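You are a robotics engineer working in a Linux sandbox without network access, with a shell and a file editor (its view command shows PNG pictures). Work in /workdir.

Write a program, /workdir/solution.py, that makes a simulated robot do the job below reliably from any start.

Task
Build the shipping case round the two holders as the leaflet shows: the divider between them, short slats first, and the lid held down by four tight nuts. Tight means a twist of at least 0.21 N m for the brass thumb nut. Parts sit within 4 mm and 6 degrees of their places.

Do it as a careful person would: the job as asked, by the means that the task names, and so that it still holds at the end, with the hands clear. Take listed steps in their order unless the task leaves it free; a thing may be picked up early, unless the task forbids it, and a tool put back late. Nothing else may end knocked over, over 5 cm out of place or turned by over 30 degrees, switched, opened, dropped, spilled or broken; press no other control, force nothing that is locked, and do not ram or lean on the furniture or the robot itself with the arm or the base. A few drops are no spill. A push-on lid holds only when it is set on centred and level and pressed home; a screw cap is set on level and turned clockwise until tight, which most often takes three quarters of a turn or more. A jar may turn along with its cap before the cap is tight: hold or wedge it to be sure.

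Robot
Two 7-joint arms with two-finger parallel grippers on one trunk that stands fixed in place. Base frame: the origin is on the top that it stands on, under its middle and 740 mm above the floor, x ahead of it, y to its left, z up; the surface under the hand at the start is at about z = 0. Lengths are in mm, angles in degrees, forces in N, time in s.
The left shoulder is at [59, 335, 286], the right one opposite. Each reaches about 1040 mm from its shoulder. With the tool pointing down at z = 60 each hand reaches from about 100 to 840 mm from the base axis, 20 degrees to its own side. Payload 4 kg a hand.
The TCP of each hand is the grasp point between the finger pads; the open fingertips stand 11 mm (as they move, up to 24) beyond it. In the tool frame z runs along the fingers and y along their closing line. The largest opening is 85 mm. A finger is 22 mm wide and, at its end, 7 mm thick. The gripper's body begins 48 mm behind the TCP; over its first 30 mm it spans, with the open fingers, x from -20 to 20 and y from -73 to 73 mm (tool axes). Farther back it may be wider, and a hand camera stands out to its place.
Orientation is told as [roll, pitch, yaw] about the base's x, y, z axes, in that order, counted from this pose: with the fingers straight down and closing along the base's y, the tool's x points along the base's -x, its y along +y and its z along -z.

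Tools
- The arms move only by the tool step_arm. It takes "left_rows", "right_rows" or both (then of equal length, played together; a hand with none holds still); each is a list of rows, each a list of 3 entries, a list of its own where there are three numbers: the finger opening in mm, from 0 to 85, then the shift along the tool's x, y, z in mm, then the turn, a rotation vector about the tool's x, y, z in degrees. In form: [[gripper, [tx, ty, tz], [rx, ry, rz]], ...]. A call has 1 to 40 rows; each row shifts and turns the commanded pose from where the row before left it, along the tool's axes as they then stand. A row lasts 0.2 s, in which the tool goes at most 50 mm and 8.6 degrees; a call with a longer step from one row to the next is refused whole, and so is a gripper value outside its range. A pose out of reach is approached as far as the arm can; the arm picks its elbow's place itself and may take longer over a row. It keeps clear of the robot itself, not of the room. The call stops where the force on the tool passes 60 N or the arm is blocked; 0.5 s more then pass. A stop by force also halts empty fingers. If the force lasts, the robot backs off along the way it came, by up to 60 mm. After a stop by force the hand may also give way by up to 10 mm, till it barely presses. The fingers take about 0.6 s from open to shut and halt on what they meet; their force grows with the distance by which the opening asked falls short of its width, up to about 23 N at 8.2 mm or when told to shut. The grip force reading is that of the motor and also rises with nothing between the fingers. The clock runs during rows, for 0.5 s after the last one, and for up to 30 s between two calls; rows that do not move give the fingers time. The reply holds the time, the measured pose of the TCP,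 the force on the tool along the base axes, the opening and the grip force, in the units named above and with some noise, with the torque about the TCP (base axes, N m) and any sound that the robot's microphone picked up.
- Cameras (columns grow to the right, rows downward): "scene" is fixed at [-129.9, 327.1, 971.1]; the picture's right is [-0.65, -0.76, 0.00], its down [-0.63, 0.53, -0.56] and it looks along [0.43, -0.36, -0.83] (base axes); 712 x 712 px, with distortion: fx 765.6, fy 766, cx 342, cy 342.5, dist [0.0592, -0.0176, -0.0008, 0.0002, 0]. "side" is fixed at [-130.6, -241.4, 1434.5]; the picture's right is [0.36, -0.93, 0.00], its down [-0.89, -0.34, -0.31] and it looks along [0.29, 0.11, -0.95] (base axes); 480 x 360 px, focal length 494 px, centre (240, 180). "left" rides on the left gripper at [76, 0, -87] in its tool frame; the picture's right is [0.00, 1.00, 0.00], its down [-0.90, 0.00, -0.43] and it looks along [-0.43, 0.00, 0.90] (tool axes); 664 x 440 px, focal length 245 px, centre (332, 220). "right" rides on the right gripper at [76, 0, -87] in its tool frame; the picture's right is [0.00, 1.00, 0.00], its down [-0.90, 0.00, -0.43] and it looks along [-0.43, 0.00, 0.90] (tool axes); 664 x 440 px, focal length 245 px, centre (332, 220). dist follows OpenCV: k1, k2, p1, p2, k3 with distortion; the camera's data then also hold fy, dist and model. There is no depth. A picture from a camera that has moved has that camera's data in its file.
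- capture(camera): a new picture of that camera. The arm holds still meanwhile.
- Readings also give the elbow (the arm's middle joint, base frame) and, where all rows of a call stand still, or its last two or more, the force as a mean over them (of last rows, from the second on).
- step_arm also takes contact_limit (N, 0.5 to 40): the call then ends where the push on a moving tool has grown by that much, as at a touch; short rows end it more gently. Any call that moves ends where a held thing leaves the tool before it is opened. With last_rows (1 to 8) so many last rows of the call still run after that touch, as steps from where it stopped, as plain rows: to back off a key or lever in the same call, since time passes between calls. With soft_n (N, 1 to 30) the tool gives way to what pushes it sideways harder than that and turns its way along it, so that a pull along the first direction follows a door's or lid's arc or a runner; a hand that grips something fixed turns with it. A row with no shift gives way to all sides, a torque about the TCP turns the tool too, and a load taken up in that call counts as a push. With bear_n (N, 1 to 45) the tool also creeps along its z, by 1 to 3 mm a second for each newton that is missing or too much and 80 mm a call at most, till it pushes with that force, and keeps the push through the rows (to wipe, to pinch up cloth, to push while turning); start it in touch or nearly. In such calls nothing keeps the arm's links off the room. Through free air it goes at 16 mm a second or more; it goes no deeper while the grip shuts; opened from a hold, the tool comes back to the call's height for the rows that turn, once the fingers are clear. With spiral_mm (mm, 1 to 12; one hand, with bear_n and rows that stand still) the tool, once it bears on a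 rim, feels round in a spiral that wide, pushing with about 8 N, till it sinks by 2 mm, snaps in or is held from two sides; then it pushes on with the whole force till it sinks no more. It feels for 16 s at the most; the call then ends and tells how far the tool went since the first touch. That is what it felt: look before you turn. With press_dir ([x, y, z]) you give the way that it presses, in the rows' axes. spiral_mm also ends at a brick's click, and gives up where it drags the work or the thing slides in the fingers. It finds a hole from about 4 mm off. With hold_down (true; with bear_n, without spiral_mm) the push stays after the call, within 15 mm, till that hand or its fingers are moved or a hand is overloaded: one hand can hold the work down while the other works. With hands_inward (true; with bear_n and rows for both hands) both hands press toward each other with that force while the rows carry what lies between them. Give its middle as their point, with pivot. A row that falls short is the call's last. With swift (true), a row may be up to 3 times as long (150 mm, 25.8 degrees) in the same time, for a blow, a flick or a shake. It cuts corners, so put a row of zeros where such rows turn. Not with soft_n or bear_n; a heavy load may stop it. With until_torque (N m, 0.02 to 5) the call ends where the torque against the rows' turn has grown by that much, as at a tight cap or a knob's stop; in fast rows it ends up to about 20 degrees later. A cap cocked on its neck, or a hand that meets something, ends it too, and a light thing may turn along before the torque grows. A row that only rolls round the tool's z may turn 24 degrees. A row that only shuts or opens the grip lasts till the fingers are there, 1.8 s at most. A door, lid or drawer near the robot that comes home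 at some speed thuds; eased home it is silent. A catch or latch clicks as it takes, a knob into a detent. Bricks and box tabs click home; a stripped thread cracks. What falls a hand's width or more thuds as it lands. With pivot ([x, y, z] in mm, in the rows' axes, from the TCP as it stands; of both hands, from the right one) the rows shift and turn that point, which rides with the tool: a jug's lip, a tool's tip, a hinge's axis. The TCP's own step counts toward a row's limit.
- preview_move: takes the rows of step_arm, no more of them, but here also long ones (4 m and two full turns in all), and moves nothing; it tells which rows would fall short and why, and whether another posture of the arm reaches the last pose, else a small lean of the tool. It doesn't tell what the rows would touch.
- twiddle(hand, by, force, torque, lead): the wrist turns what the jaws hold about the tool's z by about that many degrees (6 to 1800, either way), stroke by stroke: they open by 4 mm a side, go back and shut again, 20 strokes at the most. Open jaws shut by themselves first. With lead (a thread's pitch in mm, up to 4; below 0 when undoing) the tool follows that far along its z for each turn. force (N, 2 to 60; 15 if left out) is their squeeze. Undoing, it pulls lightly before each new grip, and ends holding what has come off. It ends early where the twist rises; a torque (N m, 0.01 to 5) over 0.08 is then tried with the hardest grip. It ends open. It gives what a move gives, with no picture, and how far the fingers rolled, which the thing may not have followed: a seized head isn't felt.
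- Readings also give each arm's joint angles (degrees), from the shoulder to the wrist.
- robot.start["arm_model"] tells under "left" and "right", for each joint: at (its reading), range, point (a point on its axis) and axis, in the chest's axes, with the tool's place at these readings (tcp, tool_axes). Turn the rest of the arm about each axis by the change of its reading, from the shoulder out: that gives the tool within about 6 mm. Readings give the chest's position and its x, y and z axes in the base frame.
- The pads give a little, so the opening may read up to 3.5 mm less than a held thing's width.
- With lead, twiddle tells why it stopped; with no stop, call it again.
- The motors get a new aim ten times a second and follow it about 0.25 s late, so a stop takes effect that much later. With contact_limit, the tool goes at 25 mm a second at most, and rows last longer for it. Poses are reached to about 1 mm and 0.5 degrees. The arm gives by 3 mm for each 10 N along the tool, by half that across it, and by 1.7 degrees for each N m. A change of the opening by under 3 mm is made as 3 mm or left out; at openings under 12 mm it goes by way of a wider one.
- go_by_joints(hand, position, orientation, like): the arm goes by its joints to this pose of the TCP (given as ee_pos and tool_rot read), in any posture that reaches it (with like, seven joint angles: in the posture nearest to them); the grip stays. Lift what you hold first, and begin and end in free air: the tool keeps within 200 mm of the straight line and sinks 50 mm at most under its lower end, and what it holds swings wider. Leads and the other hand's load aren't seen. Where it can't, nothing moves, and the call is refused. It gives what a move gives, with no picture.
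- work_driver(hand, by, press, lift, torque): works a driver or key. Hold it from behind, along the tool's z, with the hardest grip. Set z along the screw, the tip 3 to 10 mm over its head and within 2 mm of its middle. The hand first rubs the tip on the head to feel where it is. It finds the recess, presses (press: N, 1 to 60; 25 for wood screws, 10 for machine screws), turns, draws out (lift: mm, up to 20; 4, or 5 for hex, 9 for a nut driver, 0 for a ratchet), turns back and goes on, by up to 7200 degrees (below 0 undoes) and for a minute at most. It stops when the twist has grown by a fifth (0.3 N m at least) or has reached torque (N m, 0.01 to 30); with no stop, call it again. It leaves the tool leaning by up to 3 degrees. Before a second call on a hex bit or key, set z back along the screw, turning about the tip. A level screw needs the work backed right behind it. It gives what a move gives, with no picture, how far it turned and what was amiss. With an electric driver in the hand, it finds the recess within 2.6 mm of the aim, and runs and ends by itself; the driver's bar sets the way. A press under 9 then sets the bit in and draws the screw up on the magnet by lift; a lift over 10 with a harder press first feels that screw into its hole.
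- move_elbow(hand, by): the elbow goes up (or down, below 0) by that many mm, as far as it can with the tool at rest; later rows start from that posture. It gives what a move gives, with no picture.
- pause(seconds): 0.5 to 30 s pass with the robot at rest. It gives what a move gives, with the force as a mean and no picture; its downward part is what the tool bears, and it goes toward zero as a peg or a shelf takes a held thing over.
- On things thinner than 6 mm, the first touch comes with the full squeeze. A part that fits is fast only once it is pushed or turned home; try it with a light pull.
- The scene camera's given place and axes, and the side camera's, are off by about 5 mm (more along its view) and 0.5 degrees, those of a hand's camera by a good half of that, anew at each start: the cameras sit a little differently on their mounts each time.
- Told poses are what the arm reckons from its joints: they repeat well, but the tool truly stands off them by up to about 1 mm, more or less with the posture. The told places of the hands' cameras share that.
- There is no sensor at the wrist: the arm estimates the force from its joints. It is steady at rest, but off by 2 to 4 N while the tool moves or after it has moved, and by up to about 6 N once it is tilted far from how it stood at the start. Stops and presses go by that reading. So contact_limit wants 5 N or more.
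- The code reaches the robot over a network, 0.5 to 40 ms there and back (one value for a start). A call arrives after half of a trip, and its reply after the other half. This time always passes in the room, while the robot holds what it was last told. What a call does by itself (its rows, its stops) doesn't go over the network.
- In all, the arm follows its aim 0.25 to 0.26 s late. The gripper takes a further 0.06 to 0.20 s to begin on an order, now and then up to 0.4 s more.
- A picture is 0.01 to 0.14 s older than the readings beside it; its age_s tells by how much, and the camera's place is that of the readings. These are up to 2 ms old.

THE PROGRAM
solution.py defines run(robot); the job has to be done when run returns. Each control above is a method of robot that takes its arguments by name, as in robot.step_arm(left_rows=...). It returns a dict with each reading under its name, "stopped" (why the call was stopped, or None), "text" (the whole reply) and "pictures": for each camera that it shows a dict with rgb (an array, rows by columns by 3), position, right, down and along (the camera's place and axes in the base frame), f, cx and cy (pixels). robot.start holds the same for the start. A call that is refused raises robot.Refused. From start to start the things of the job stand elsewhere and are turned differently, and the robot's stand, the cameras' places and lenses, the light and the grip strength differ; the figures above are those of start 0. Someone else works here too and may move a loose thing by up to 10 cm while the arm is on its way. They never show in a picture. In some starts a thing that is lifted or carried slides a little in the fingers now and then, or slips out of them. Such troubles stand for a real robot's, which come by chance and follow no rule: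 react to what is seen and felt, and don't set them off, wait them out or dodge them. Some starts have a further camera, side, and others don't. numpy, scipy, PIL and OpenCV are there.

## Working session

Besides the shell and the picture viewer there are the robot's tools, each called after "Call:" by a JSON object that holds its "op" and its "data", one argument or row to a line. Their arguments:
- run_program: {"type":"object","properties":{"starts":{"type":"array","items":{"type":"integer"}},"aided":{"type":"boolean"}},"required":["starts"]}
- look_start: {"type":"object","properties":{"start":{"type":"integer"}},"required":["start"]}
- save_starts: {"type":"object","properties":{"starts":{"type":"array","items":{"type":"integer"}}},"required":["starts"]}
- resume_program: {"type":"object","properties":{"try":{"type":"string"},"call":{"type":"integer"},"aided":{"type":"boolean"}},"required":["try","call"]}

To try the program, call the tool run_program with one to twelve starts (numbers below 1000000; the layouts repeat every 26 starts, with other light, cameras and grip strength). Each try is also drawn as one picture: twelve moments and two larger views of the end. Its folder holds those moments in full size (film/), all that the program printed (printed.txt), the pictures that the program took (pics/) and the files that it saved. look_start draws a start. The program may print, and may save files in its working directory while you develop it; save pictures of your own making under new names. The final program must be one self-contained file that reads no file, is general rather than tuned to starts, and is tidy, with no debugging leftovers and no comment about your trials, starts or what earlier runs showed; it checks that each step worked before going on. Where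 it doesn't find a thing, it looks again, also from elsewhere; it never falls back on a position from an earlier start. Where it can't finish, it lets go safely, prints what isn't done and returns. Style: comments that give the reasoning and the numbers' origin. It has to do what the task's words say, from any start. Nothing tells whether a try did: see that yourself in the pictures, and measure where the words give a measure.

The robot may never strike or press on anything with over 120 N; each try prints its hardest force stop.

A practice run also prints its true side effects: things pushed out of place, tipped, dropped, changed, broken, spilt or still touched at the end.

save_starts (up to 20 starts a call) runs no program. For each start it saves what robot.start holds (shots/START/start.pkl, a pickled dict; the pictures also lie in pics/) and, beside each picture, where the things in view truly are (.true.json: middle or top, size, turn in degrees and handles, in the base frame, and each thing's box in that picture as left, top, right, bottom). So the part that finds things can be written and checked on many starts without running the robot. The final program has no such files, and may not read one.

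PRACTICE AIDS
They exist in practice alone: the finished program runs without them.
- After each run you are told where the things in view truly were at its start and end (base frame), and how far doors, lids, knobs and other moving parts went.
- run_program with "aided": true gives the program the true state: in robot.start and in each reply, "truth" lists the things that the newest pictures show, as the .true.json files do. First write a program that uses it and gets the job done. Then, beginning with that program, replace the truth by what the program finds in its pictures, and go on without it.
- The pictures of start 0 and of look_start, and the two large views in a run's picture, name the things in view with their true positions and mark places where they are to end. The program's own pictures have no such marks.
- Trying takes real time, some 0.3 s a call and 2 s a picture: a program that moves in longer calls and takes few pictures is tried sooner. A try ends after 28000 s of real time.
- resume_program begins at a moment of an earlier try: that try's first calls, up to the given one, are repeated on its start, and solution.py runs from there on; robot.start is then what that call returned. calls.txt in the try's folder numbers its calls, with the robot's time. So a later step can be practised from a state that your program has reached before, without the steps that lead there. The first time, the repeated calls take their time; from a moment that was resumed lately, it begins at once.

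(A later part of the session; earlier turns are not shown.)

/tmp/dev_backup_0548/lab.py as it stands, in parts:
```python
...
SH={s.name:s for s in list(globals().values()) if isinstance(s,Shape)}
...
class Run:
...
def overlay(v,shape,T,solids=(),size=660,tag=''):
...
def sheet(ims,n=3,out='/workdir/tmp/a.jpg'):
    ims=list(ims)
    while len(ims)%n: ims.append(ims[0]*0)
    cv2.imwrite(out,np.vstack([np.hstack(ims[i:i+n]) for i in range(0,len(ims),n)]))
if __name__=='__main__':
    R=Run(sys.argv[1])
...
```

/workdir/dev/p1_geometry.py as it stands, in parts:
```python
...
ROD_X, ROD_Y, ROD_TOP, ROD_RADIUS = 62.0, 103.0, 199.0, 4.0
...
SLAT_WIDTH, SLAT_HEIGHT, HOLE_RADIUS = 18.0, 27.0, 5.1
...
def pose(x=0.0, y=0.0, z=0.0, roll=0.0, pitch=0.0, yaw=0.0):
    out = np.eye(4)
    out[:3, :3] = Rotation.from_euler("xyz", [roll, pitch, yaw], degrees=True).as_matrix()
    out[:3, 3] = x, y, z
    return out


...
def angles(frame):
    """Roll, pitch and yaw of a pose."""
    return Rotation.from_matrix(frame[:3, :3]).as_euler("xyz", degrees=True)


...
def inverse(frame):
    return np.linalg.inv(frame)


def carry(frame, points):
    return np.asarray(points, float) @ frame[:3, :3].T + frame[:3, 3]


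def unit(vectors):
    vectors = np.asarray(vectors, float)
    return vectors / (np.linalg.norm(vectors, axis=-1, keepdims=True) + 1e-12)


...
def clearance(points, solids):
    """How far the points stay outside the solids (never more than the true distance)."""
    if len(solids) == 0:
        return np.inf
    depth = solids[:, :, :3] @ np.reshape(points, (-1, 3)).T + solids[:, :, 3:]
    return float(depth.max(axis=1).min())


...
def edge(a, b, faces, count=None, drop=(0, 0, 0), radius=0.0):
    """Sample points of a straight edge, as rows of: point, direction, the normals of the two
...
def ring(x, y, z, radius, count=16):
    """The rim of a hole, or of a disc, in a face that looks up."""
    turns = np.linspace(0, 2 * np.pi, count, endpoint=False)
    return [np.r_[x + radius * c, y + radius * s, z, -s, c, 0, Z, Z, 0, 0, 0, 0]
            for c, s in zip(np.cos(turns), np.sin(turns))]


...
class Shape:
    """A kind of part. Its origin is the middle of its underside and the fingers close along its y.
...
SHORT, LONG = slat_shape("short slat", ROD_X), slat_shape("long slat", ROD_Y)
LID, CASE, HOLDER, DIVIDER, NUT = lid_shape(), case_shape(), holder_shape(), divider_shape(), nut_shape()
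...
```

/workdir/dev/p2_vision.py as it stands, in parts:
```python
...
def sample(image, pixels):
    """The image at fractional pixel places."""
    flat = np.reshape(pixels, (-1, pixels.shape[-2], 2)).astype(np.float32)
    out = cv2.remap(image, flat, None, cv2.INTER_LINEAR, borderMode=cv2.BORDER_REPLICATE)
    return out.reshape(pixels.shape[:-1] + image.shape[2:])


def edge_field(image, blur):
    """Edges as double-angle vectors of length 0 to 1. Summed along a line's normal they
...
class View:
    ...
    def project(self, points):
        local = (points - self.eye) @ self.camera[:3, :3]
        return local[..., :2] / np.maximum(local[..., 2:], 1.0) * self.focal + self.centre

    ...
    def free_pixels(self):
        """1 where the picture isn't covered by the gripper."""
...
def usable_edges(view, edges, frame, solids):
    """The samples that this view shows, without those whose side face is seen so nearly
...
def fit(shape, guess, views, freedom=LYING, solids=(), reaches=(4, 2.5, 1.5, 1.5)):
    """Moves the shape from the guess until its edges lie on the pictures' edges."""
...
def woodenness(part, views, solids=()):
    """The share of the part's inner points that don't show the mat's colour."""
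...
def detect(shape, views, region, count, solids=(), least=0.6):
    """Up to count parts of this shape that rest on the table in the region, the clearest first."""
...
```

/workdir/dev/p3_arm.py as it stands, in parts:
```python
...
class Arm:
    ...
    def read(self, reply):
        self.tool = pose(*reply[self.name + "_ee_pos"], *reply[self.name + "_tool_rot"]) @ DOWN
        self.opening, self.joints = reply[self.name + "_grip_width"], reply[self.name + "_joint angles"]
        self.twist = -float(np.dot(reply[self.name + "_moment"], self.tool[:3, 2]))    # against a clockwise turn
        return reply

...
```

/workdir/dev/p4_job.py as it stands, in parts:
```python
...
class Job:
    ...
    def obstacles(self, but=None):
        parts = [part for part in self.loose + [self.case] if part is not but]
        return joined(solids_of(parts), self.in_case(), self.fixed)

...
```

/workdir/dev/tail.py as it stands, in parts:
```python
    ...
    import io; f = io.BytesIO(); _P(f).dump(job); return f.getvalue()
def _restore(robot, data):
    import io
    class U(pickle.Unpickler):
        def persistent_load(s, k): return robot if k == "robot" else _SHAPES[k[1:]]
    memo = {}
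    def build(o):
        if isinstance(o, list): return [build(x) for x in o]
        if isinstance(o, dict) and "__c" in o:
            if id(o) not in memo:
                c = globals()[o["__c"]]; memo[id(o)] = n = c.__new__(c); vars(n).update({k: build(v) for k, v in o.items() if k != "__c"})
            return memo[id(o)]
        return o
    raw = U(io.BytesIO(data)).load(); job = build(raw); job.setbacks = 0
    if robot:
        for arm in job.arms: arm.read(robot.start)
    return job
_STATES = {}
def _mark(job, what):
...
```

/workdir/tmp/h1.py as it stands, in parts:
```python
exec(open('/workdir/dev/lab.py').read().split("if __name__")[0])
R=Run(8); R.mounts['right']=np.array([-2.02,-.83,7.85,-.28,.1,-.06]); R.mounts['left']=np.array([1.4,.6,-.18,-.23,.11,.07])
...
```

Call:
{"op": "run_program", "data": {
  "starts": [0,1,3,4,5,6,8,9]
}}

```text
start 0: the program ran to its end; ended at 476 s after 251 calls; force stops 0; side effects: cr long5 was dropped, not set down; cr holder1 was dropped, not set down; cr holder0 was dropped, not set down; cr long4 was dropped, not set down; picture: runs/023_start0/film.png
truly, at the start (base frame, mm): case floor middle [405.0, -110.0, 99.0], turned -90.0 degrees; short slat middle [205.0, -292.0, 14.0], turned -1.0 degrees; short slat middle [253.0, -347.0, 14.0], turned -5.0 degrees; long slat middle [268.0, 67.0, 14.0], turned 3.0 degrees; long slat middle [286.0, 114.0, 14.0], turned 4.0 degrees; short slat middle [203.0, -402.0, 14.0], turned 2.0 degrees; short slat middle [236.0, -457.0, 14.0], turned 0.0 degrees; long slat middle [287.0, 173.0, 14.0], turned 3.0 degrees; long slat middle [267.0, 223.0, 14.0], turned -5.0 degrees; short slat middle [251.0, -497.0, 14.0], turned -3.0 degrees; short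 slat middle [219.0, -556.0, 14.0], turned 4.0 degrees; long slat middle [286.0, 276.0, 14.0], turned 3.0 degrees; long slat middle [319.0, 362.0, 14.0], turned 21.0 degrees; waxed holder middle [407.0, -343.0, 79.0], turned -84.0 degrees; waxed holder middle [484.0, -476.0, 79.0], turned -85.0 degrees; card divider middle [467.0, 181.0, 76.0], turned -104.0 degrees
truly, at the end (base frame, mm): case floor middle [404.0, -109.0, 99.0], turned -91.0 degrees; short slat middle [205.0, -291.0, 14.0], turned -2.0 degrees; short slat middle [258.0, -318.0, 9.0], turned -2.0 degrees; long slat middle [268.0, 67.0, 14.0], turned 3.0 degrees; long slat middle [286.0, 114.0, 14.0], turned 4.0 degrees; short slat middle [203.0, -402.0, 14.0], turned 2.0 degrees; short slat middle [236.0, -457.0, 14.0], turned 0.0 degrees; long slat middle [287.0, 173.0, 14.0], turned 3.0 degrees; long slat middle [267.0, 223.0, 14.0], turned -5.0 degrees; short slat middle [251.0, -497.0, 14.0], turned -3.0 degrees; short slat middle [219.0, -556.0, 14.0], turned 4.0 degrees; long slat middle [288.0, 276.0, 14.0], turned 2.0 degrees; long slat middle [284.0, 462.0, 9.0], turned 31.0 degrees; waxed holder middle [372.0, -280.0, 43.0], turned -74.0 degrees; waxed holder middle [406.0, -216.0, 115.0], turned -159.0 degrees; card divider middle [401.0, -109.0, 82.0], turned 179.0 degrees
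end: real 655 s, robot 476 s, 251 calls, 23 steps left

start 1: the program ran to its end; ended at 482 s after 252 calls; force stops 0; side effects: cr holder0 was dropped, not set down; cr long3 was dropped, not set down; cr holder1 was dropped, not set down; cr long0 was dropped, not set down; picture: runs/023_start1/film.png
truly, at the start (base frame, mm): case floor middle [398.0, 6.0, 99.0], turned -87.0 degrees; short slat middle [204.0, -176.0, 14.0], turned -19.0 degrees; short slat middle [248.0, -253.0, 14.0], turned 1.0 degrees; long slat middle [225.0, 176.0, 14.0], turned -2.0 degrees; long slat middle [275.0, 230.0, 14.0], turned -3.0 degrees; short slat middle [238.0, -294.0, 14.0], turned 4.0 degrees; short slat middle [218.0, -345.0, 14.0], turned -1.0 degrees; long slat middle [306.0, 272.0, 14.0], turned -1.0 degrees; long slat middle [272.0, 323.0, 14.0], turned 0.0 degrees; short slat middle [213.0, -386.0, 14.0], turned 0.0 degrees; short slat middle [197.0, -449.0, 14.0], turned -13.0 degrees; long slat middle [282.0, 372.0, 14.0], turned 0.0 degrees; long slat middle [204.0, 421.0, 14.0], turned 5.0 degrees; waxed holder middle [407.0, -243.0, 79.0], turned -76.0 degrees; waxed holder middle [532.0, -362.0, 79.0], turned -93.0 degrees; card divider middle [468.0, 262.0, 76.0], turned -87.0 degrees
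truly, at the end (base frame, mm): case floor middle [397.0, 6.0, 99.0], turned -88.0 degrees; short slat middle [204.0, -176.0, 14.0], turned -19.0 degrees; short slat middle [253.0, -254.0, 9.0], turned -4.0 degrees; long slat middle [488.0, 94.0, 14.0], turned 89.0 degrees; long slat middle [275.0, 230.0, 14.0], turned -3.0 degrees; short slat middle [238.0, -295.0, 14.0], turned 3.0 degrees; short slat middle [218.0, -345.0, 14.0], turned -1.0 degrees; long slat middle [306.0, 272.0, 14.0], turned -1.0 degrees; long slat middle [433.0, 192.0, 30.0], turned 35.0 degrees; short slat middle [213.0, -386.0, 14.0], turned 0.0 degrees; short slat middle [197.0, -449.0, 14.0], turned -13.0 degrees; long slat middle [282.0, 372.0, 14.0], turned 0.0 degrees; long slat middle [204.0, 421.0, 14.0], turned 5.0 degrees; waxed holder middle [409.0, -437.0, 48.0], turned -156.0 degrees; waxed holder middle [397.0, -157.0, 44.0], turned 74.0 degrees; card divider middle [394.0, 5.0, 82.0], turned -178.0 degrees
end: real 634 s, robot 482 s, 252 calls, 23 steps left

start 3: the program ran to its end; ended at 446 s after 251 calls; force stops 0; side effects: none; picture: runs/023_start3/film.png
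truly, at the start (base frame, mm): case floor middle [400.0, -25.0, 99.0], turned -88.0 degrees; short slat middle [282.0, -198.0, 14.0], turned 0.0 degrees; short slat middle [265.0, -248.0, 14.0], turned 2.0 degrees; long slat middle [305.0, 166.0, 14.0], turned 9.0 degrees; long slat middle [312.0, 221.0, 14.0], turned 1.0 degrees; short slat middle [261.0, -300.0, 14.0], turned 4.0 degrees; short slat middle [265.0, -355.0, 14.0], turned 1.0 degrees; long slat middle [270.0, 258.0, 14.0], turned -1.0 degrees; long slat middle [248.0, 331.0, 14.0], turned -2.0 degrees; short slat middle [253.0, -401.0, 14.0], turned 0.0 degrees; short slat middle [192.0, -463.0, 14.0], turned 20.0 degrees; long slat middle [300.0, 371.0, 14.0], turned 0.0 degrees; long slat middle [226.0, 422.0, 14.0], turned -2.0 degrees; waxed holder middle [427.0, -237.0, 79.0], turned -92.0 degrees; waxed holder middle [440.0, -357.0, 79.0], turned -65.0 degrees; card divider middle [471.0, 265.0, 76.0], turned -75.0 degrees
truly, at the end (base frame, mm): case floor middle [400.0, -25.0, 99.0], turned -88.0 degrees; short slat middle [282.0, -198.0, 14.0], turned 0.0 degrees; short slat middle [263.0, -246.0, 14.0], turned 3.0 degrees; long slat middle [297.0, 193.0, 9.0], turned 3.0 degrees; long slat middle [312.0, 227.0, 14.0], turned 3.0 degrees; short slat middle [405.0, -129.0, 26.0], turned 2.0 degrees; short slat middle [265.0, -355.0, 14.0], turned 1.0 degrees; long slat middle [270.0, 258.0, 14.0], turned -1.0 degrees; long slat middle [248.0, 331.0, 14.0], turned -2.0 degrees; short slat middle [253.0, -401.0, 14.0], turned 0.0 degrees; short slat middle [192.0, -463.0, 14.0], turned 20.0 degrees; long slat middle [302.0, 369.0, 14.0], turned 7.0 degrees; long slat middle [226.0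, 422.0, 14.0], turned -2.0 degrees; waxed holder middle [398.0, 21.0, 91.0], turned -88.0 degrees; waxed holder middle [400.0, -71.0, 91.0], turned -88.0 degrees; card divider middle [401.0, -25.0, 82.0], turned 2.0 degrees
end: real 611 s, robot 446 s, 251 calls, 21 steps left

start 4: the program ran to its end; ended at 394 s after 211 calls; force stops 0; side effects: none; picture: runs/023_start4/film.png
truly, at the start (base frame, mm): case floor middle [405.0, -60.0, 99.0], turned -90.0 degrees; short slat middle [241.0, -255.0, 14.0], turned 3.0 degrees; short slat middle [206.0, -301.0, 14.0], turned 2.0 degrees; long slat middle [263.0, 86.0, 14.0], turned -1.0 degrees; long slat middle [297.0, 155.0, 14.0], turned -12.0 degrees; short slat middle [207.0, -345.0, 14.0], turned 4.0 degrees; short slat middle [252.0, -392.0, 14.0], turned 0.0 degrees; long slat middle [300.0, 223.0, 14.0], turned 0.0 degrees; long slat middle [239.0, 276.0, 14.0], turned -2.0 degrees; short slat middle [236.0, -429.0, 14.0], turned 3.0 degrees; short slat middle [194.0, -496.0, 14.0], turned -12.0 degrees; long slat middle [272.0, 328.0, 14.0], turned -1.0 degrees; long slat middle [330.0, 406.0, 14.0], turned -5.0 degrees; waxed holder middle [408.0, -236.0, 79.0], turned -88.0 degrees; waxed holder middle [401.0, -405.0, 79.0], turned -105.0 degrees; card divider middle [515.0, 220.0, 76.0], turned -65.0 degrees
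truly, at the end (base frame, mm): case floor middle [405.0, -57.0, 99.0], turned -90.0 degrees; short slat middle [238.0, -297.0, 9.0], turned -2.0 degrees; short slat middle [204.0, -323.0, 14.0], turned -1.0 degrees; long slat middle [263.0, 86.0, 14.0], turned -1.0 degrees; long slat middle [346.0, 119.0, 14.0], turned -12.0 degrees; short slat middle [208.0, -349.0, 14.0], turned 0.0 degrees; short slat middle [252.0, -392.0, 14.0], turned 0.0 degrees; long slat middle [299.0, 201.0, 9.0], turned -2.0 degrees; long slat middle [239.0, 276.0, 14.0], turned -2.0 degrees; short slat middle [400.0, -319.0, 14.0], turned 6.0 degrees; short slat middle [194.0, -496.0, 14.0], turned -12.0 degrees; long slat middle [272.0, 328.0, 14.0], turned -1.0 degrees; long slat middle [330.0, 406.0, 14.0], turned -5.0 degrees; waxed holder middle [403.0, -161.0, 61.0], turned -90.0 degrees; waxed holder middle [401.0, -405.0, 79.0], turned -105.0 degrees; card divider middle [407.0, -54.0, 82.0], turned 0.0 degrees
end: real 528 s, robot 394 s, 211 calls, 23 steps left

start 5: the program ran to its end; ended at 433 s after 231 calls; force stops 0; side effects: none; picture: runs/023_start5/film.png
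truly, at the start (base frame, mm): case floor middle [405.0, -10.0, 99.0], turned -90.0 degrees; short slat middle [222.0, -173.0, 14.0], turned 12.0 degrees; short slat middle [251.0, -258.0, 14.0], turned 1.0 degrees; long slat middle [307.0, 177.0, 14.0], turned -1.0 degrees; long slat middle [290.0, 224.0, 14.0], turned -6.0 degrees; short slat middle [245.0, -302.0, 14.0], turned -1.0 degrees; short slat middle [225.0, -344.0, 14.0], turned 5.0 degrees; long slat middle [259.0, 277.0, 14.0], turned -1.0 degrees; long slat middle [313.0, 323.0, 14.0], turned 1.0 degrees; short slat middle [268.0, -400.0, 14.0], turned -3.0 degrees; short slat middle [205.0, -471.0, 14.0], turned 1.0 degrees; long slat middle [247.0, 364.0, 14.0], turned -3.0 degrees; long slat middle [289.0, 439.0, 14.0], turned -2.0 degrees; waxed holder middle [412.0, -218.0, 79.0], turned -17.0 degrees; waxed holder middle [506.0, -378.0, 79.0], turned -90.0 degrees; card divider middle [479.0, 255.0, 76.0], turned -111.0 degrees
truly, at the end (base frame, mm): case floor middle [404.0, -10.0, 99.0], turned -89.0 degrees; short slat middle [207.0, -81.0, 17.0], turned 19.0 degrees; short slat middle [282.0, -150.0, 9.0], turned -21.0 degrees; long slat middle [302.0, 147.0, 9.0], turned -6.0 degrees; long slat middle [373.0, 123.0, 27.0], turned 70.0 degrees; short slat middle [245.0, -302.0, 14.0], turned -1.0 degrees; short slat middle [225.0, -344.0, 14.0], turned 5.0 degrees; long slat middle [259.0, 277.0, 14.0], turned -1.0 degrees; long slat middle [313.0, 323.0, 14.0], turned 1.0 degrees; short slat middle [268.0, -400.0, 14.0], turned -3.0 degrees; short slat middle [205.0, -471.0, 14.0], turned 1.0 degrees; long slat middle [247.0, 364.0, 14.0], turned -3.0 degrees; long slat middle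 [289.0, 439.0, 14.0], turned -2.0 degrees; waxed holder middle [412.0, -218.0, 79.0], turned -17.0 degrees; waxed holder middle [580.0, -320.0, 43.0], turned -40.0 degrees; card divider middle [404.0, -9.0, 82.0], turned -179.0 degrees
end: real 530 s, robot 434 s, 231 calls, 23 steps left

start 6: the program ran to its end; ended at 450 s after 237 calls; force stops 0; side effects: none; picture: runs/023_start6/film.png
truly, at the start (base frame, mm): case floor middle [405.0, -10.0, 99.0], turned -90.0 degrees; short slat middle [224.0, -192.0, 14.0], turned -10.0 degrees; short slat middle [234.0, -246.0, 14.0], turned 3.0 degrees; long slat middle [216.0, 152.0, 14.0], turned -7.0 degrees; long slat middle [299.0, 220.0, 14.0], turned -3.0 degrees; short slat middle [226.0, -299.0, 14.0], turned -2.0 degrees; short slat middle [209.0, -351.0, 14.0], turned -1.0 degrees; long slat middle [220.0, 268.0, 14.0], turned 0.0 degrees; long slat middle [250.0, 322.0, 14.0], turned 4.0 degrees; short slat middle [230.0, -393.0, 14.0], turned 1.0 degrees; short slat middle [249.0, -461.0, 14.0], turned -4.0 degrees; long slat middle [315.0, 384.0, 14.0], turned -1.0 degrees; long slat middle [371.0, 475.0, 14.0], turned 1.0 degrees; waxed holder middle [420.0, -242.0, 79.0], turned -64.0 degrees; waxed holder middle [450.0, -378.0, 79.0], turned -90.0 degrees; card divider middle [461.0, 262.0, 76.0], turned -88.0 degrees
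truly, at the end (base frame, mm): 
end: real 602 s, robot 450 s, 237 calls, 23 steps left

start 8: the program ran to its end; ended at 518 s after 271 calls; force stops 0; side effects: none; picture: runs/023_start8/film.png
truly, at the start (base frame, mm): case floor middle [405.0, -10.0, 99.0], turned -90.0 degrees; short slat middle [190.0, -185.0, 14.0], turned 3.0 degrees; short slat middle [225.0, -235.0, 14.0], turned 4.0 degrees; long slat middle [273.0, 164.0, 14.0], turned 12.0 degrees; long slat middle [310.0, 226.0, 14.0], turned 0.0 degrees; short slat middle [230.0, -301.0, 14.0], turned 5.0 degrees; short slat middle [262.0, -345.0, 14.0], turned 0.0 degrees; long slat middle [298.0, 274.0, 14.0], turned -4.0 degrees; long slat middle [282.0, 320.0, 14.0], turned 1.0 degrees; short slat middle [180.0, -391.0, 14.0], turned -7.0 degrees; short slat middle [280.0, -484.0, 14.0], turned 10.0 degrees; long slat middle [276.0, 380.0, 14.0], turned 1.0 degrees; long slat middle [293.0, 468.0, 14.0], turned -6.0 degrees; waxed holder middle [416.0, -251.0, 79.0], turned -86.0 degrees; waxed holder middle [550.0, -377.0, 79.0], turned -116.0 degrees; card divider middle [468.0, 263.0, 76.0], turned -94.0 degrees
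truly, at the end (base frame, mm): case floor middle [404.0, -10.0, 99.0], turned -90.0 degrees; short slat middle [198.0, -248.0, 9.0], turned -20.0 degrees; short slat middle [289.0, -323.0, 14.0], turned 4.0 degrees; long slat middle [466.0, -10.0, 148.0], turned 89.0 degrees; long slat middle [308.0, 235.0, 9.0], turned 0.0 degrees; short slat middle [230.0, -302.0, 14.0], turned 3.0 degrees; short slat middle [261.0, -352.0, 14.0], turned -3.0 degrees; long slat middle [298.0, 275.0, 14.0], turned -4.0 degrees; long slat middle [282.0, 320.0, 14.0], turned 1.0 degrees; short slat middle [180.0, -391.0, 14.0], turned -7.0 degrees; short slat middle [280.0, -484.0, 14.0], turned 10.0 degrees; long slat middle [276.0, 380.0, 14.0], turned 1.0 degrees; long slat middle [293.0, 468.0, 14.0], turned -6.0 degrees; waxed holder middle [486.0, -182.0, 87.0], turned -72.0 degrees; waxed holder middle [603.0, -508.0, 41.0], turned -161.0 degrees; card divider middle [404.0, -10.0, 82.0], turned 0.0 degrees
end: real 685 s, robot 518 s, 271 calls, 23 steps left

start 9: the program ran to its end; ended at 431 s after 232 calls; force stops 0; side effects: none; picture: runs/023_start9/film.png
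truly, at the start (base frame, mm): case floor middle [405.0, 90.0, 99.0], turned -90.0 degrees; short slat middle [198.0, -64.0, 14.0], turned -7.0 degrees; short slat middle [269.0, -144.0, 14.0], turned -4.0 degrees; long slat middle [306.0, 276.0, 14.0], turned -3.0 degrees; long slat middle [257.0, 326.0, 14.0], turned 0.0 degrees; short slat middle [214.0, -187.0, 14.0], turned -3.0 degrees; short slat middle [190.0, -240.0, 14.0], turned 1.0 degrees; long slat middle [269.0, 379.0, 14.0], turned -2.0 degrees; long slat middle [288.0, 427.0, 14.0], turned -3.0 degrees; short slat middle [278.0, -291.0, 14.0], turned -4.0 degrees; short slat middle [227.0, -344.0, 14.0], turned -6.0 degrees; long slat middle [253.0, 481.0, 14.0], turned -3.0 degrees; long slat middle [255.0, 555.0, 14.0], turned -6.0 degrees; waxed holder middle [427.0, -139.0, 79.0], turned -95.0 degrees; waxed holder middle [495.0, -250.0, 79.0], turned -95.0 degrees; card divider middle [537.0, 339.0, 76.0], turned -60.0 degrees
truly, at the end (base frame, mm): case floor middle [405.0, 91.0, 99.0], turned -89.0 degrees; short slat middle [406.0, -11.0, 141.0], turned 1.0 degrees; short slat middle [269.0, -144.0, 14.0], turned -4.0 degrees; long slat middle [373.0, 152.0, 93.0], turned 91.0 degrees; long slat middle [399.0, 214.0, 38.0], turned 100.0 degrees; short slat middle [214.0, -187.0, 14.0], turned -3.0 degrees; short slat middle [190.0, -240.0, 14.0], turned 1.0 degrees; long slat middle [269.0, 379.0, 14.0], turned -2.0 degrees; long slat middle [288.0, 427.0, 14.0], turned -3.0 degrees; short slat middle [437.0, 31.0, 44.0], turned -29.0 degrees; short slat middle [227.0, -344.0, 14.0], turned -6.0 degrees; long slat middle [253.0, 481.0, 14.0], turned -3.0 degrees; long slat middle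 [255.0, 555.0, 14.0], turned -6.0 degrees; waxed holder middle [444.0, -85.0, 81.0], turned -121.0 degrees; waxed holder middle [495.0, -250.0, 79.0], turned -95.0 degrees; card divider middle [404.0, 87.0, 82.0], turned 1.0 degrees
end: real 568 s, robot 431 s, 232 calls, 22 steps left
```

```bash
cd /workdir && cat > dev/fallen.py <<'E'
exec(open('/workdir/dev/lab.py').read().split("if __name__")[0])
import io,re
_tail=open('/workdir/dev/tail.py').read()
_SHAPES=SH
exec(_tail[_tail.index('def _restore'):_tail.index('_STATES = {}')])
def cases(run=23,starts=(0,1,3,4,5,6,8,9)):
    for s in starts:
        R=Run(f'{run}_{s}'); L=open(R.dir+'/log.txt').read().split('\n'); shape=None; first=None
        for l in L:
            m=re.match(r'!! TROUBLE the (.*) slipped',l)
            if m: shape=m.group(1)
            m=re.match(r'== call (\d+) .*: survey,',l)
            if m: first=int(m.group(1))
            m=re.match(r'== call (\d+) .*: surveyed',l)
            if m and shape:
                n=int(m.group(1)); yield R,s,n,SH[shape],[i for i in sorted(R.views) if first<i<=n]; shape=None
E
python3 - <<'E'
exec(open('/workdir/dev/fallen.py').read())
ims=[]
for k,(R,s,n,shape,ids) in enumerate(cases()):
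    job=_restore(None,R.states[n])
    print(k,s,n,shape.name,len(ids),sum(p.shape is shape for p in job.loose),sum(p.shape is shape for p in job.steps),end=' | ')
    im=cv2.imread(R.file[ids[-3]])[:300,120:540]; im=cv2.resize(im,(280,200),interpolation=cv2.INTER_AREA); cv2.putText(im,'%d %s'%(k,shape.name[:5]),(3,18),0,.6,(0,0,255),2); ims.append(im)
sheet(ims,6)
E
```

```text
0 0 86 holder 12 1 2 | 1 0 122 holder 12 0 2 | 2 0 157 short slat 12 5 6 | 3 0 196 long slat 12 5 6 | 4 0 251 long slat 12 5 6 | 5 1 89 holder 12 1 2 | 6 1 123 holder 12 0 2 | 7 1 158 short slat 12 5 6 | 8 1 195 long slat 12 6 6 | 9 1 252 long slat 12 5 6 | 10 3 131 short slat 12 6 6 | 11 3 166 long slat 12 5 6 | 12 3 212 short slat 12 5 6 | 13 3 251 long slat 12 5 6 | 14 4 85 holder 12 1 2 | 15 4 120 short slat 12 4 6 | 16 4 175 short slat 12 5 6 | 17 4 211 long slat 12 5 6 | 18 5 85 holder 12 1 2 | 19 5 120 short slat 12 5 6 | 20 5 156 long slat 12 5 6 | 21 5 194 short slat 12 4 6 | 22 5 231 long slat 12 4 6 | 23 6 92 holder 12 1 2 | 24 6 126 short slat 12 6 6 | 25 6 165 long slat 12 5 6 | 26 6 200 short slat 12 5 6 | 27 6 237 long slat 12 5 6 | 28 8 86 holder 12 1 2 | 29 8 120 holder 12 0 2 | 30 8 157 short slat 12 6 6 | 31 8 200 long slat 12 5 6 | 32 8 235 short slat 12 5 6 | 33 8 271 long slat 12 4 6 | 34 9 86 holder 12 1 2 | 35 9 157 long slat 12 5 6 | 36 9 194 short slat 12 4 5 | 37 9 232 long slat 12 4 6 | 
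```

View /workdir/tmp/a.jpg

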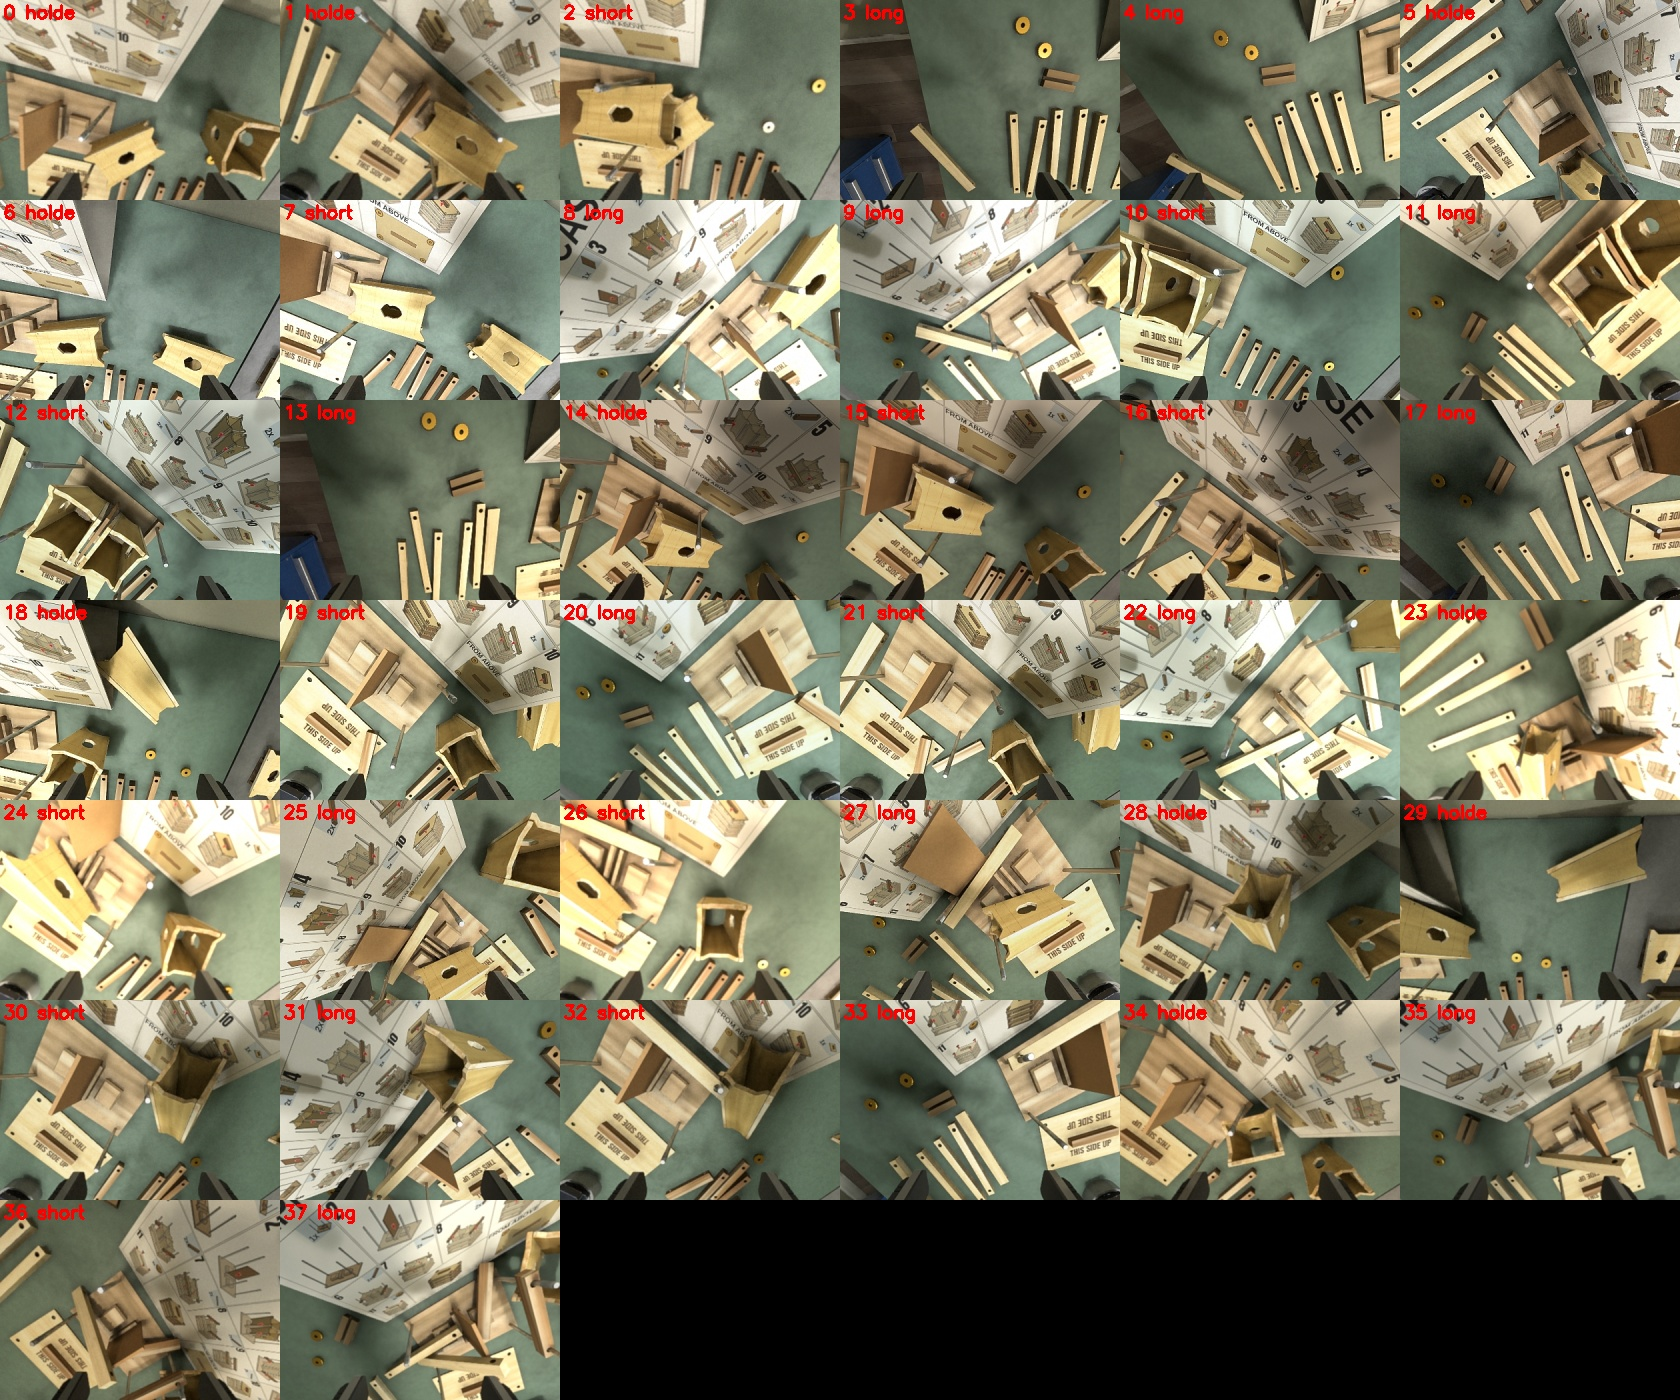

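```bash
cd /workdir && cat > dev/new1.py <<'E'
def turned_edges(rows, frame):
    rows = np.array(rows)
    rows[:, :3], rows[:, 3:15] = carry(frame, rows[:, :3]), (rows[:, 3:15].reshape(-1, 3) @ frame[:3, :3].T).reshape(-1, 12)
    return list(rows)

def whole_slat(shape, span):
    half, w, h = span + 15, SLAT_WIDTH / 2, SLAT_HEIGHT / 2
    flanks, ends, holes = [], [[], []], [[], []]
    for roll, across, out in ((0, w, h), (90, h, w), (180, w, h), (270, h, w)):
        face = pose(z=h, roll=roll)
        for side in (-1, 1):
            flanks += turned_edges(edge((-half, side * across, out), (half, side * across, out), (Z, side * Y), half // 8, (0, 0, -2 * out)), face)
            ends[side > 0] += turned_edges(edge((side * half, -across, out), (side * half, across, out), (Z, side * X), 4, (0, 0, -2 * out)), face)
            if out == h:
                holes[side > 0] += turned_edges(ring(side * span, 0, out, HOLE_RADIUS, 10), face)
    s = Shape(shape.name, [flanks, *ends, *holes], shape.solids, [(x, 0, h) for x in np.linspace(12 - span, span - 12, 9)], shape.feet, shape.width)
    s.spines = [np.array([(-half, w, 2 * h), (half, w, 2 * h)])]
    return s
WHOLE = {SHORT: whole_slat(SHORT, ROD_X), LONG: whole_slat(LONG, ROD_Y), HOLDER: HOLDER}
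HOLDER.spines = [np.array([(35 * s, 29.9, 0), (47.7 * s, 29.9 + 0.065 * 157.7, 157.7)]) for s in (-1, 1)]

def edge_strength(view, points, along):
    pixels = view.project(points)
    x, y = np.moveaxis(unit(view.project(points + along) - pixels), -1, 0)
    return (sample(view.field, pixels) * np.stack([y * y - x * x, -2 * x * y], axis=-1)).sum(-1)

def loose_edges(views, solids, count=60):
    fans = []
    for view in views:
        free = view.free_pixels(); free[[0, -1]] = free[:, [0, -1]] = 0
        view.field = edge_field(view.image, 1.0) * free[..., None]
        ends = cv2.createLineSegmentDetector().detect(view.image[..., 0].astype(np.uint8))[0].reshape(-1, 2, 2)
        ends = ends[(np.linalg.norm(ends[:, 0] - ends[:, 1], axis=1) > 22) & sample(free, ends).all(axis=1)]
        rays = np.dstack([(ends - view.centre) / view.focal, np.ones((len(ends), 2))]) @ view.camera[:3, :3].T
        fans.append((view.eye, unit(rays), unit(np.cross(rays[:, 0], rays[:, 1]))))
    found = []
    for (eye, rays, normals), (other_eye, other_rays, other_normals) in itertools.permutations(fans, 2):
        a, b = np.nonzero(np.abs(normals @ other_normals.T) < 0.97)
        depth = (other_normals[b] @ (other_eye - eye))[:, None] / (np.einsum("nkj,nj->nk", rays[a], other_normals[b]) + 1e-9)
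        ends = eye + depth[..., None] * rays[a]
        middle = unit(ends.mean(axis=1) - other_eye)
        between = np.einsum("nkj,nj->nk", other_rays[b], middle).min(axis=1) > np.prod(other_rays, axis=1).sum(axis=1)[b]
        length = np.linalg.norm(ends[:, 0] - ends[:, 1], axis=1)
        found.append(ends[between & (length > 45) & (length < 245) & ((ends > (60, -720, 3)) & (ends < (680, 720, 260))).all(axis=(1, 2))])
    ends = np.vstack(found)
    n0 = len(ends)
    points = ends[:, :1] + np.linspace(0.05, 0.95, 8)[:, None] * (ends[:, 1:] - ends[:, :1])
    clear = np.ones(points.shape[:2], bool)
    for solid in solids:
        clear &= (points @ solid[:, :3].T + solid[:, 3]).max(axis=2) > 3
    keep = clear.mean(axis=1) > 0.5
    ends, points = ends[keep], points[keep]
    along = unit(ends[:, 1:] - ends[:, :1])
    strength = np.array([np.hstack([edge_strength(view, points[k:k+30000], along[k:k+30000]).mean(axis=1) for k in range(0, len(ends), 30000)]) for view in views])
    score = (np.maximum(strength, 0) ** 2).sum(axis=0) * np.linalg.norm(ends[:, 0] - ends[:, 1], axis=1) ** 0.25
    chosen = []
    for _ in range(count):
        best = ends[score.argmax()]
        chosen.append(best)
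        off = np.linalg.norm(np.cross(ends - best[0], unit(best[1] - best[0])), axis=2).max(axis=1)
        same = np.minimum(np.abs(ends - best).max(axis=(1, 2)), np.abs(ends - best[::-1]).max(axis=(1, 2))) < 15
        score[(off < 4) & same] = -1
        score[(off < 4)] *= 0.8
    return chosen

def line_frame(start, end):
    frame = pose(*start)
    frame[:3, :3] = Rotation.align_vectors([end - start], [X])[0].as_matrix()
    return frame

def detect_fallen(shape, views, edges, solids, tries=12):
    rows = shape.edges[::max(1, len(shape.edges) // 90)]
    rolls = np.array([pose(roll=roll) for roll in np.arange(0, 360, 6 if shape is HOLDER else 15)])
    hyps = []
    for ends, spine in itertools.product(edges, shape.spines):
        frames = np.vstack([line_frame(*seen) @ rolls @ inverse(line_frame(*own)) for seen in (ends, ends[::-1]) for own in (spine, spine[::-1])])
        points = rows[:, :3] @ frames[:, :3, :3].transpose(0, 2, 1) + frames[:, None, :3, 3]
        ok = points[..., 2].min(axis=1) > -5
        frames, points = frames[ok], points[ok]
        if not len(frames): continue
        along, first, second = (rows[:, k:k + 3] @ frames[:, :3, :3].transpose(0, 2, 1) for k in (3, 6, 9))
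        total = weight = 0
        for view in views:
            sight = view.eye - points
            facing = np.maximum((first * sight).sum(2), (second * sight).sum(2)) > 25
            total = total + (edge_strength(view, points, along) * facing).sum(1)
            weight = weight + facing.sum(1)
        score = total / weight
        hyps += [(score[k], frames[k]) for k in np.argsort(-score)[:2]]
    hyps.sort(key=lambda h: -h[0])
    fits = []
    for score, frame in hyps:
        centre = carry(frame, shape.inner.mean(axis=0))
        if clearance(carry(frame, shape.inner), solids) < -2: continue
        if any(np.linalg.norm(carry(p.pose, shape.inner.mean(axis=0)) - centre) < 4 for p in fits): continue
        part = fit(shape, frame, views, (8, 8, 8, 8, 8, 8), solids, (5, 4, 2.5, 1.5, 1.5))
        part = fit(shape, part.pose, views, (8, 8, 8, 8, 8, 8), solids)
        part.score = score
        fits.append(part)
        if len(fits) >= tries: break
    return sorted(fits, key=lambda p: -p.support)
E
cat > dev/t5.py <<'E'
exec(open('/workdir/dev/fallen.py').read())
exec(open('/workdir/dev/new1.py').read())
want=[int(a) for a in sys.argv[1:]]; ims=[]
for k,(R,s,n,shape,ids) in enumerate(cases()):
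    if want and k not in want: continue
    job=_restore(None,R.states[n]); views=[R.view(i) for i in ids]; solids=job.obstacles()
    t=time.time(); E=loose_edges(views,solids); t1=time.time()
    F=detect_fallen(WHOLE[shape],views,E,solids); t2=time.time()
    print(k,shape.name,'%.1f %.1fs'%(t1-t,t2-t1),*['%s s%.2f r%.2f w%.1f;'%(np.round(np.r_[carry(p.pose,WHOLE[shape].inner.mean(0)*Z*(.54 if shape is HOLDER else 1)),angles(p.pose)]).astype(int),p.support,p.score,woodenness(p,views,solids)) for p in F[:3]],flush=True)
    if F:
        v=max(views,key=lambda v:len(usable_edges(v,F[0].shape.edges,F[0].pose,solids))); ims.append(overlay(v,F[0].shape,F[0].pose,solids,270,'%d %.2f'%(k,F[0].support)))
sheet(ims,6,'/workdir/tmp/a%d.jpg'%(want[0] if want else 0))
E
(OMP_NUM_THREADS=1 python3 dev/t5.py $(seq 0 17) > tmp/o1 2>&1 &  OMP_NUM_THREADS=1 python3 dev/t5.py $(seq 18 37) > tmp/o2 2>&1; wait); cat tmp/o1 tmp/o2 | tr -s ' '
```

```text
Traceback (most recent call last):
 File "/workdir/dev/t5.py", line 2, in <module>
 exec(open('/workdir/dev/new1.py').read())
 ~~~~^^^^^^^^^^^^^^^^^^^^^^^^^^^^^^^^^^^^^
 File "<string>", line 19, in <module>
 File "<string>", line 12, in whole_slat
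 File "<string>", line 180, in edge
TypeError: 'float' object cannot be interpreted as an integer
Traceback (most recent call last):
 File "/workdir/dev/t5.py", line 2, in <module>
 exec(open('/workdir/dev/new1.py').read())
 ~~~~^^^^^^^^^^^^^^^^^^^^^^^^^^^^^^^^^^^^^
 File "<string>", line 19, in <module>
 File "<string>", line 12, in whole_slat
 File "<string>", line 180, in edge
TypeError: 'float' object cannot be interpreted as an integer
```

```bash
cd /workdir && sed -i 's|half // 8, (0|int(half // 8), (0|' dev/new1.py && (OMP_NUM_THREADS=1 python3 dev/t5.py $(seq 0 17) > tmp/o1 2>&1 &  OMP_NUM_THREADS=1 python3 dev/t5.py $(seq 18 37) > tmp/o2 2>&1; wait); cat tmp/o1 tmp/o2 | tr -s ' ' | sed -E 's/; \[[^]]*\]/;/g'
```

```text
0 holder 1.8 3.9s [ 379 -277 43 82 4 -140] s0.60 r0.30 w1.0; s0.59 r0.33 w1.0; s0.59 r0.26 w1.0;
1 holder 1.5 4.3s [ 406 -215 116 81 27 2] s0.66 r0.34 w1.0; s0.66 r0.24 w1.0; s0.66 r0.23 w1.0;
2 short slat 1.3 2.2s [ 260 -318 10 86 0 179] s0.50 r0.38 w1.0; s0.50 r0.39 w1.0; s0.45 r0.50 w1.0;
3 long slat 0.9 1.9s [284 463 9 -88 0 31] s0.79 r0.34 w1.0; s0.73 r0.56 w1.0; s0.73 r0.43 w1.0;
4 long slat 1.0 1.9s [ 284 462 9 90 0 -149] s0.68 r0.52 w1.0; s0.68 r0.43 w1.0; s0.66 r0.34 w1.0;
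5 holder 1.9 3.5s [ 397 -156 45 92 -1 13] s0.75 r0.21 w1.0; s0.75 r0.20 w1.0; s0.74 r0.26 w1.0;
6 holder 1.4 4.2s [ 409 -436 48 83 11 -11] s0.69 r0.35 w1.0; s0.68 r0.43 w1.0; s0.68 r0.36 w1.0;
7 short slat 1.6 2.2s [ 253 -254 9 90 0 -4] s0.40 r0.43 w1.0; s0.39 r0.45 w1.0; s0.39 r0.44 w1.0;
8 long slat 1.6 1.8s [484 140 27 124 0 -87] s0.41 r0.30 w1.0; s0.39 r0.33 w1.0; s0.36 r0.29 w1.0;
9 long slat 1.6 1.9s [433 191 30 81 -5 35] s0.59 r0.54 w1.0; s0.59 r0.57 w1.0; s0.59 r0.48 w1.0;
10 short slat 2.2 2.2s [ 517 -196 13 -92 0 90] s0.50 r0.31 w1.0; s0.42 r0.32 w0.0; s0.40 r0.32 w0.9;
11 long slat 1.9 2.0s [ 296 193 9 88 0 -177] s0.48 r0.66 w1.0; s0.48 r0.56 w1.0; s0.48 r0.56 w1.0;
12 short slat 2.0 2.1s [ 404 -129 25 -1 0 -178] s0.86 r0.28 w1.0; s0.86 r0.32 w1.0; s0.86 r0.39 w1.0;
13 long slat 1.4 1.8s [ 311 222 12 18 0 -177] s0.72 r0.51 w0.0; s0.67 r0.53 w0.0; s0.56 r0.60 w1.0;
14 holder 1.8 3.7s [ 400 -159 61 65 1 -178] s0.61 r0.24 w1.0; s0.60 r0.27 w1.0; s0.60 r0.27 w1.0;
15 short slat 1.7 2.1s [ 194 -496 15 0 -1 -12] s0.67 r0.41 w1.0; s0.49 r0.45 w1.0; s0.49 r0.42 w1.0;
16 short slat 2.0 2.1s [ 237 -298 9 89 0 179] s0.52 r0.37 w1.0; s0.48 r0.38 w1.0; s0.46 r0.40 w1.0;
17 long slat 1.5 1.9s [299 201 9 92 0 -2] s0.59 r0.55 w1.0; s0.59 r0.53 w1.0; s0.59 r0.44 w1.0;
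18 holder 2.1 3.5s [ 580 -320 43 -5 -84 -125] s0.58 r0.26 w1.0; s0.57 r0.23 w1.0; s0.49 r0.27 w1.0;
19 short slat 2.1 2.0s [ 210 -91 16 91 0 -159] s0.70 r0.37 w1.0; s0.70 r0.34 w1.0; s0.70 r0.50 w1.0;
20 long slat 1.5 1.9s [302 146 9 89 0 174] s0.60 r0.69 w1.0; s0.59 r0.60 w1.0; s0.59 r0.58 w1.0;
21 short slat 2.0 2.0s [206 -82 16 89 0 19] s0.73 r0.46 w1.0; s0.73 r0.39 w1.0; s0.73 r0.39 w1.0;
22 long slat 1.6 1.9s [373 122 27 -89 -3 70] s0.55 r0.48 w1.0; s0.54 r0.53 w1.0; s0.47 r0.54 w1.0;
23 holder 1.2 3.2s [334 14 65 66 -60 177] s0.54 r0.25 w1.0; s0.53 r0.26 w1.0; s0.42 r0.24 w0.9;
24 short slat 1.1 2.1s [ 248 -455 21 73 0 176] s0.38 r0.29 w0.0; s0.32 r0.27 w1.0; s0.27 r0.30 w0.4;
25 long slat 1.5 1.8s [456 34 21 90 0 -83] s0.48 r0.42 w1.0; s0.48 r0.40 w1.0; s0.48 r0.40 w1.0;
26 short slat 1.2 2.2s [ 232 -237 9 -90 0 -4] s0.45 r0.47 w1.0; s0.45 r0.46 w1.0; s0.45 r0.43 w1.0;
27 long slat 1.5 1.7s [455 34 20 90 0 97] s0.52 r0.45 w1.0; s0.52 r0.43 w1.0; s0.52 r0.42 w1.0;
28 holder 1.6 4.2s [ 485 -183 87 33 -37 176] s0.69 r0.29 w1.0; s0.68 r0.31 w1.0; s0.68 r0.30 w1.0;
29 holder 1.1 4.0s [ 601 -507 40 5 85 -66] s0.61 r0.39 w1.0; s0.61 r0.40 w1.0; s0.59 r0.31 w1.0;
30 short slat 1.3 2.2s [ 291 -331 26 120 0 -176] s0.44 r0.36 w1.0; s0.41 r0.23 w1.0; s0.39 r0.35 w1.0;
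31 long slat 1.4 1.9s [515 83 12 -93 -1 91] s0.42 r0.26 w0.0; s0.39 r0.25 w1.0; s0.38 r0.25 w0.0;
32 short slat 1.3 2.2s [ 197 -248 9 -90 0 -20] s0.55 r0.46 w1.0; s0.47 r0.44 w1.0; s0.42 r0.55 w1.0;
33 long slat 1.2 1.9s [307 236 9 91 0 0] s0.47 r0.51 w1.0; s0.47 r0.65 w1.0; s0.33 r0.40 w1.0;
34 holder 1.4 3.9s [441 -82 83 33 0 146] s0.71 r0.22 w1.0; s0.71 r0.39 w1.0; s0.71 r0.27 w1.0;
35 long slat 1.6 1.8s [373 150 94 89 48 90] s0.51 r0.48 w1.0; s0.51 r0.37 w1.0; s0.49 r0.39 w0.2;
36 short slat 1.3 2.1s [406 -10 141 0 -4 1] s0.81 r0.29 w1.0; s0.35 r0.24 w1.0; s0.33 r0.28 w1.0;
37 long slat 1.5 1.9s [399 214 38 -2 -12 -80] s0.87 r0.49 w1.0; s0.87 r0.42 w1.0; s0.87 r0.62 w1.0;
```

```bash
cd /workdir && sed -i 's/solids,270,/solids,int(os.environ.get("SZ",270)),/; s/^want=/import os\nwant=/; s/sheet(ims,6,/sheet(ims,int(os.environ.get("N",6)),/' dev/t5.py && SZ=520 N=3 python3 dev/t5.py 2 7 11 18 26 35 >/dev/null
```

```text
(no output)
```

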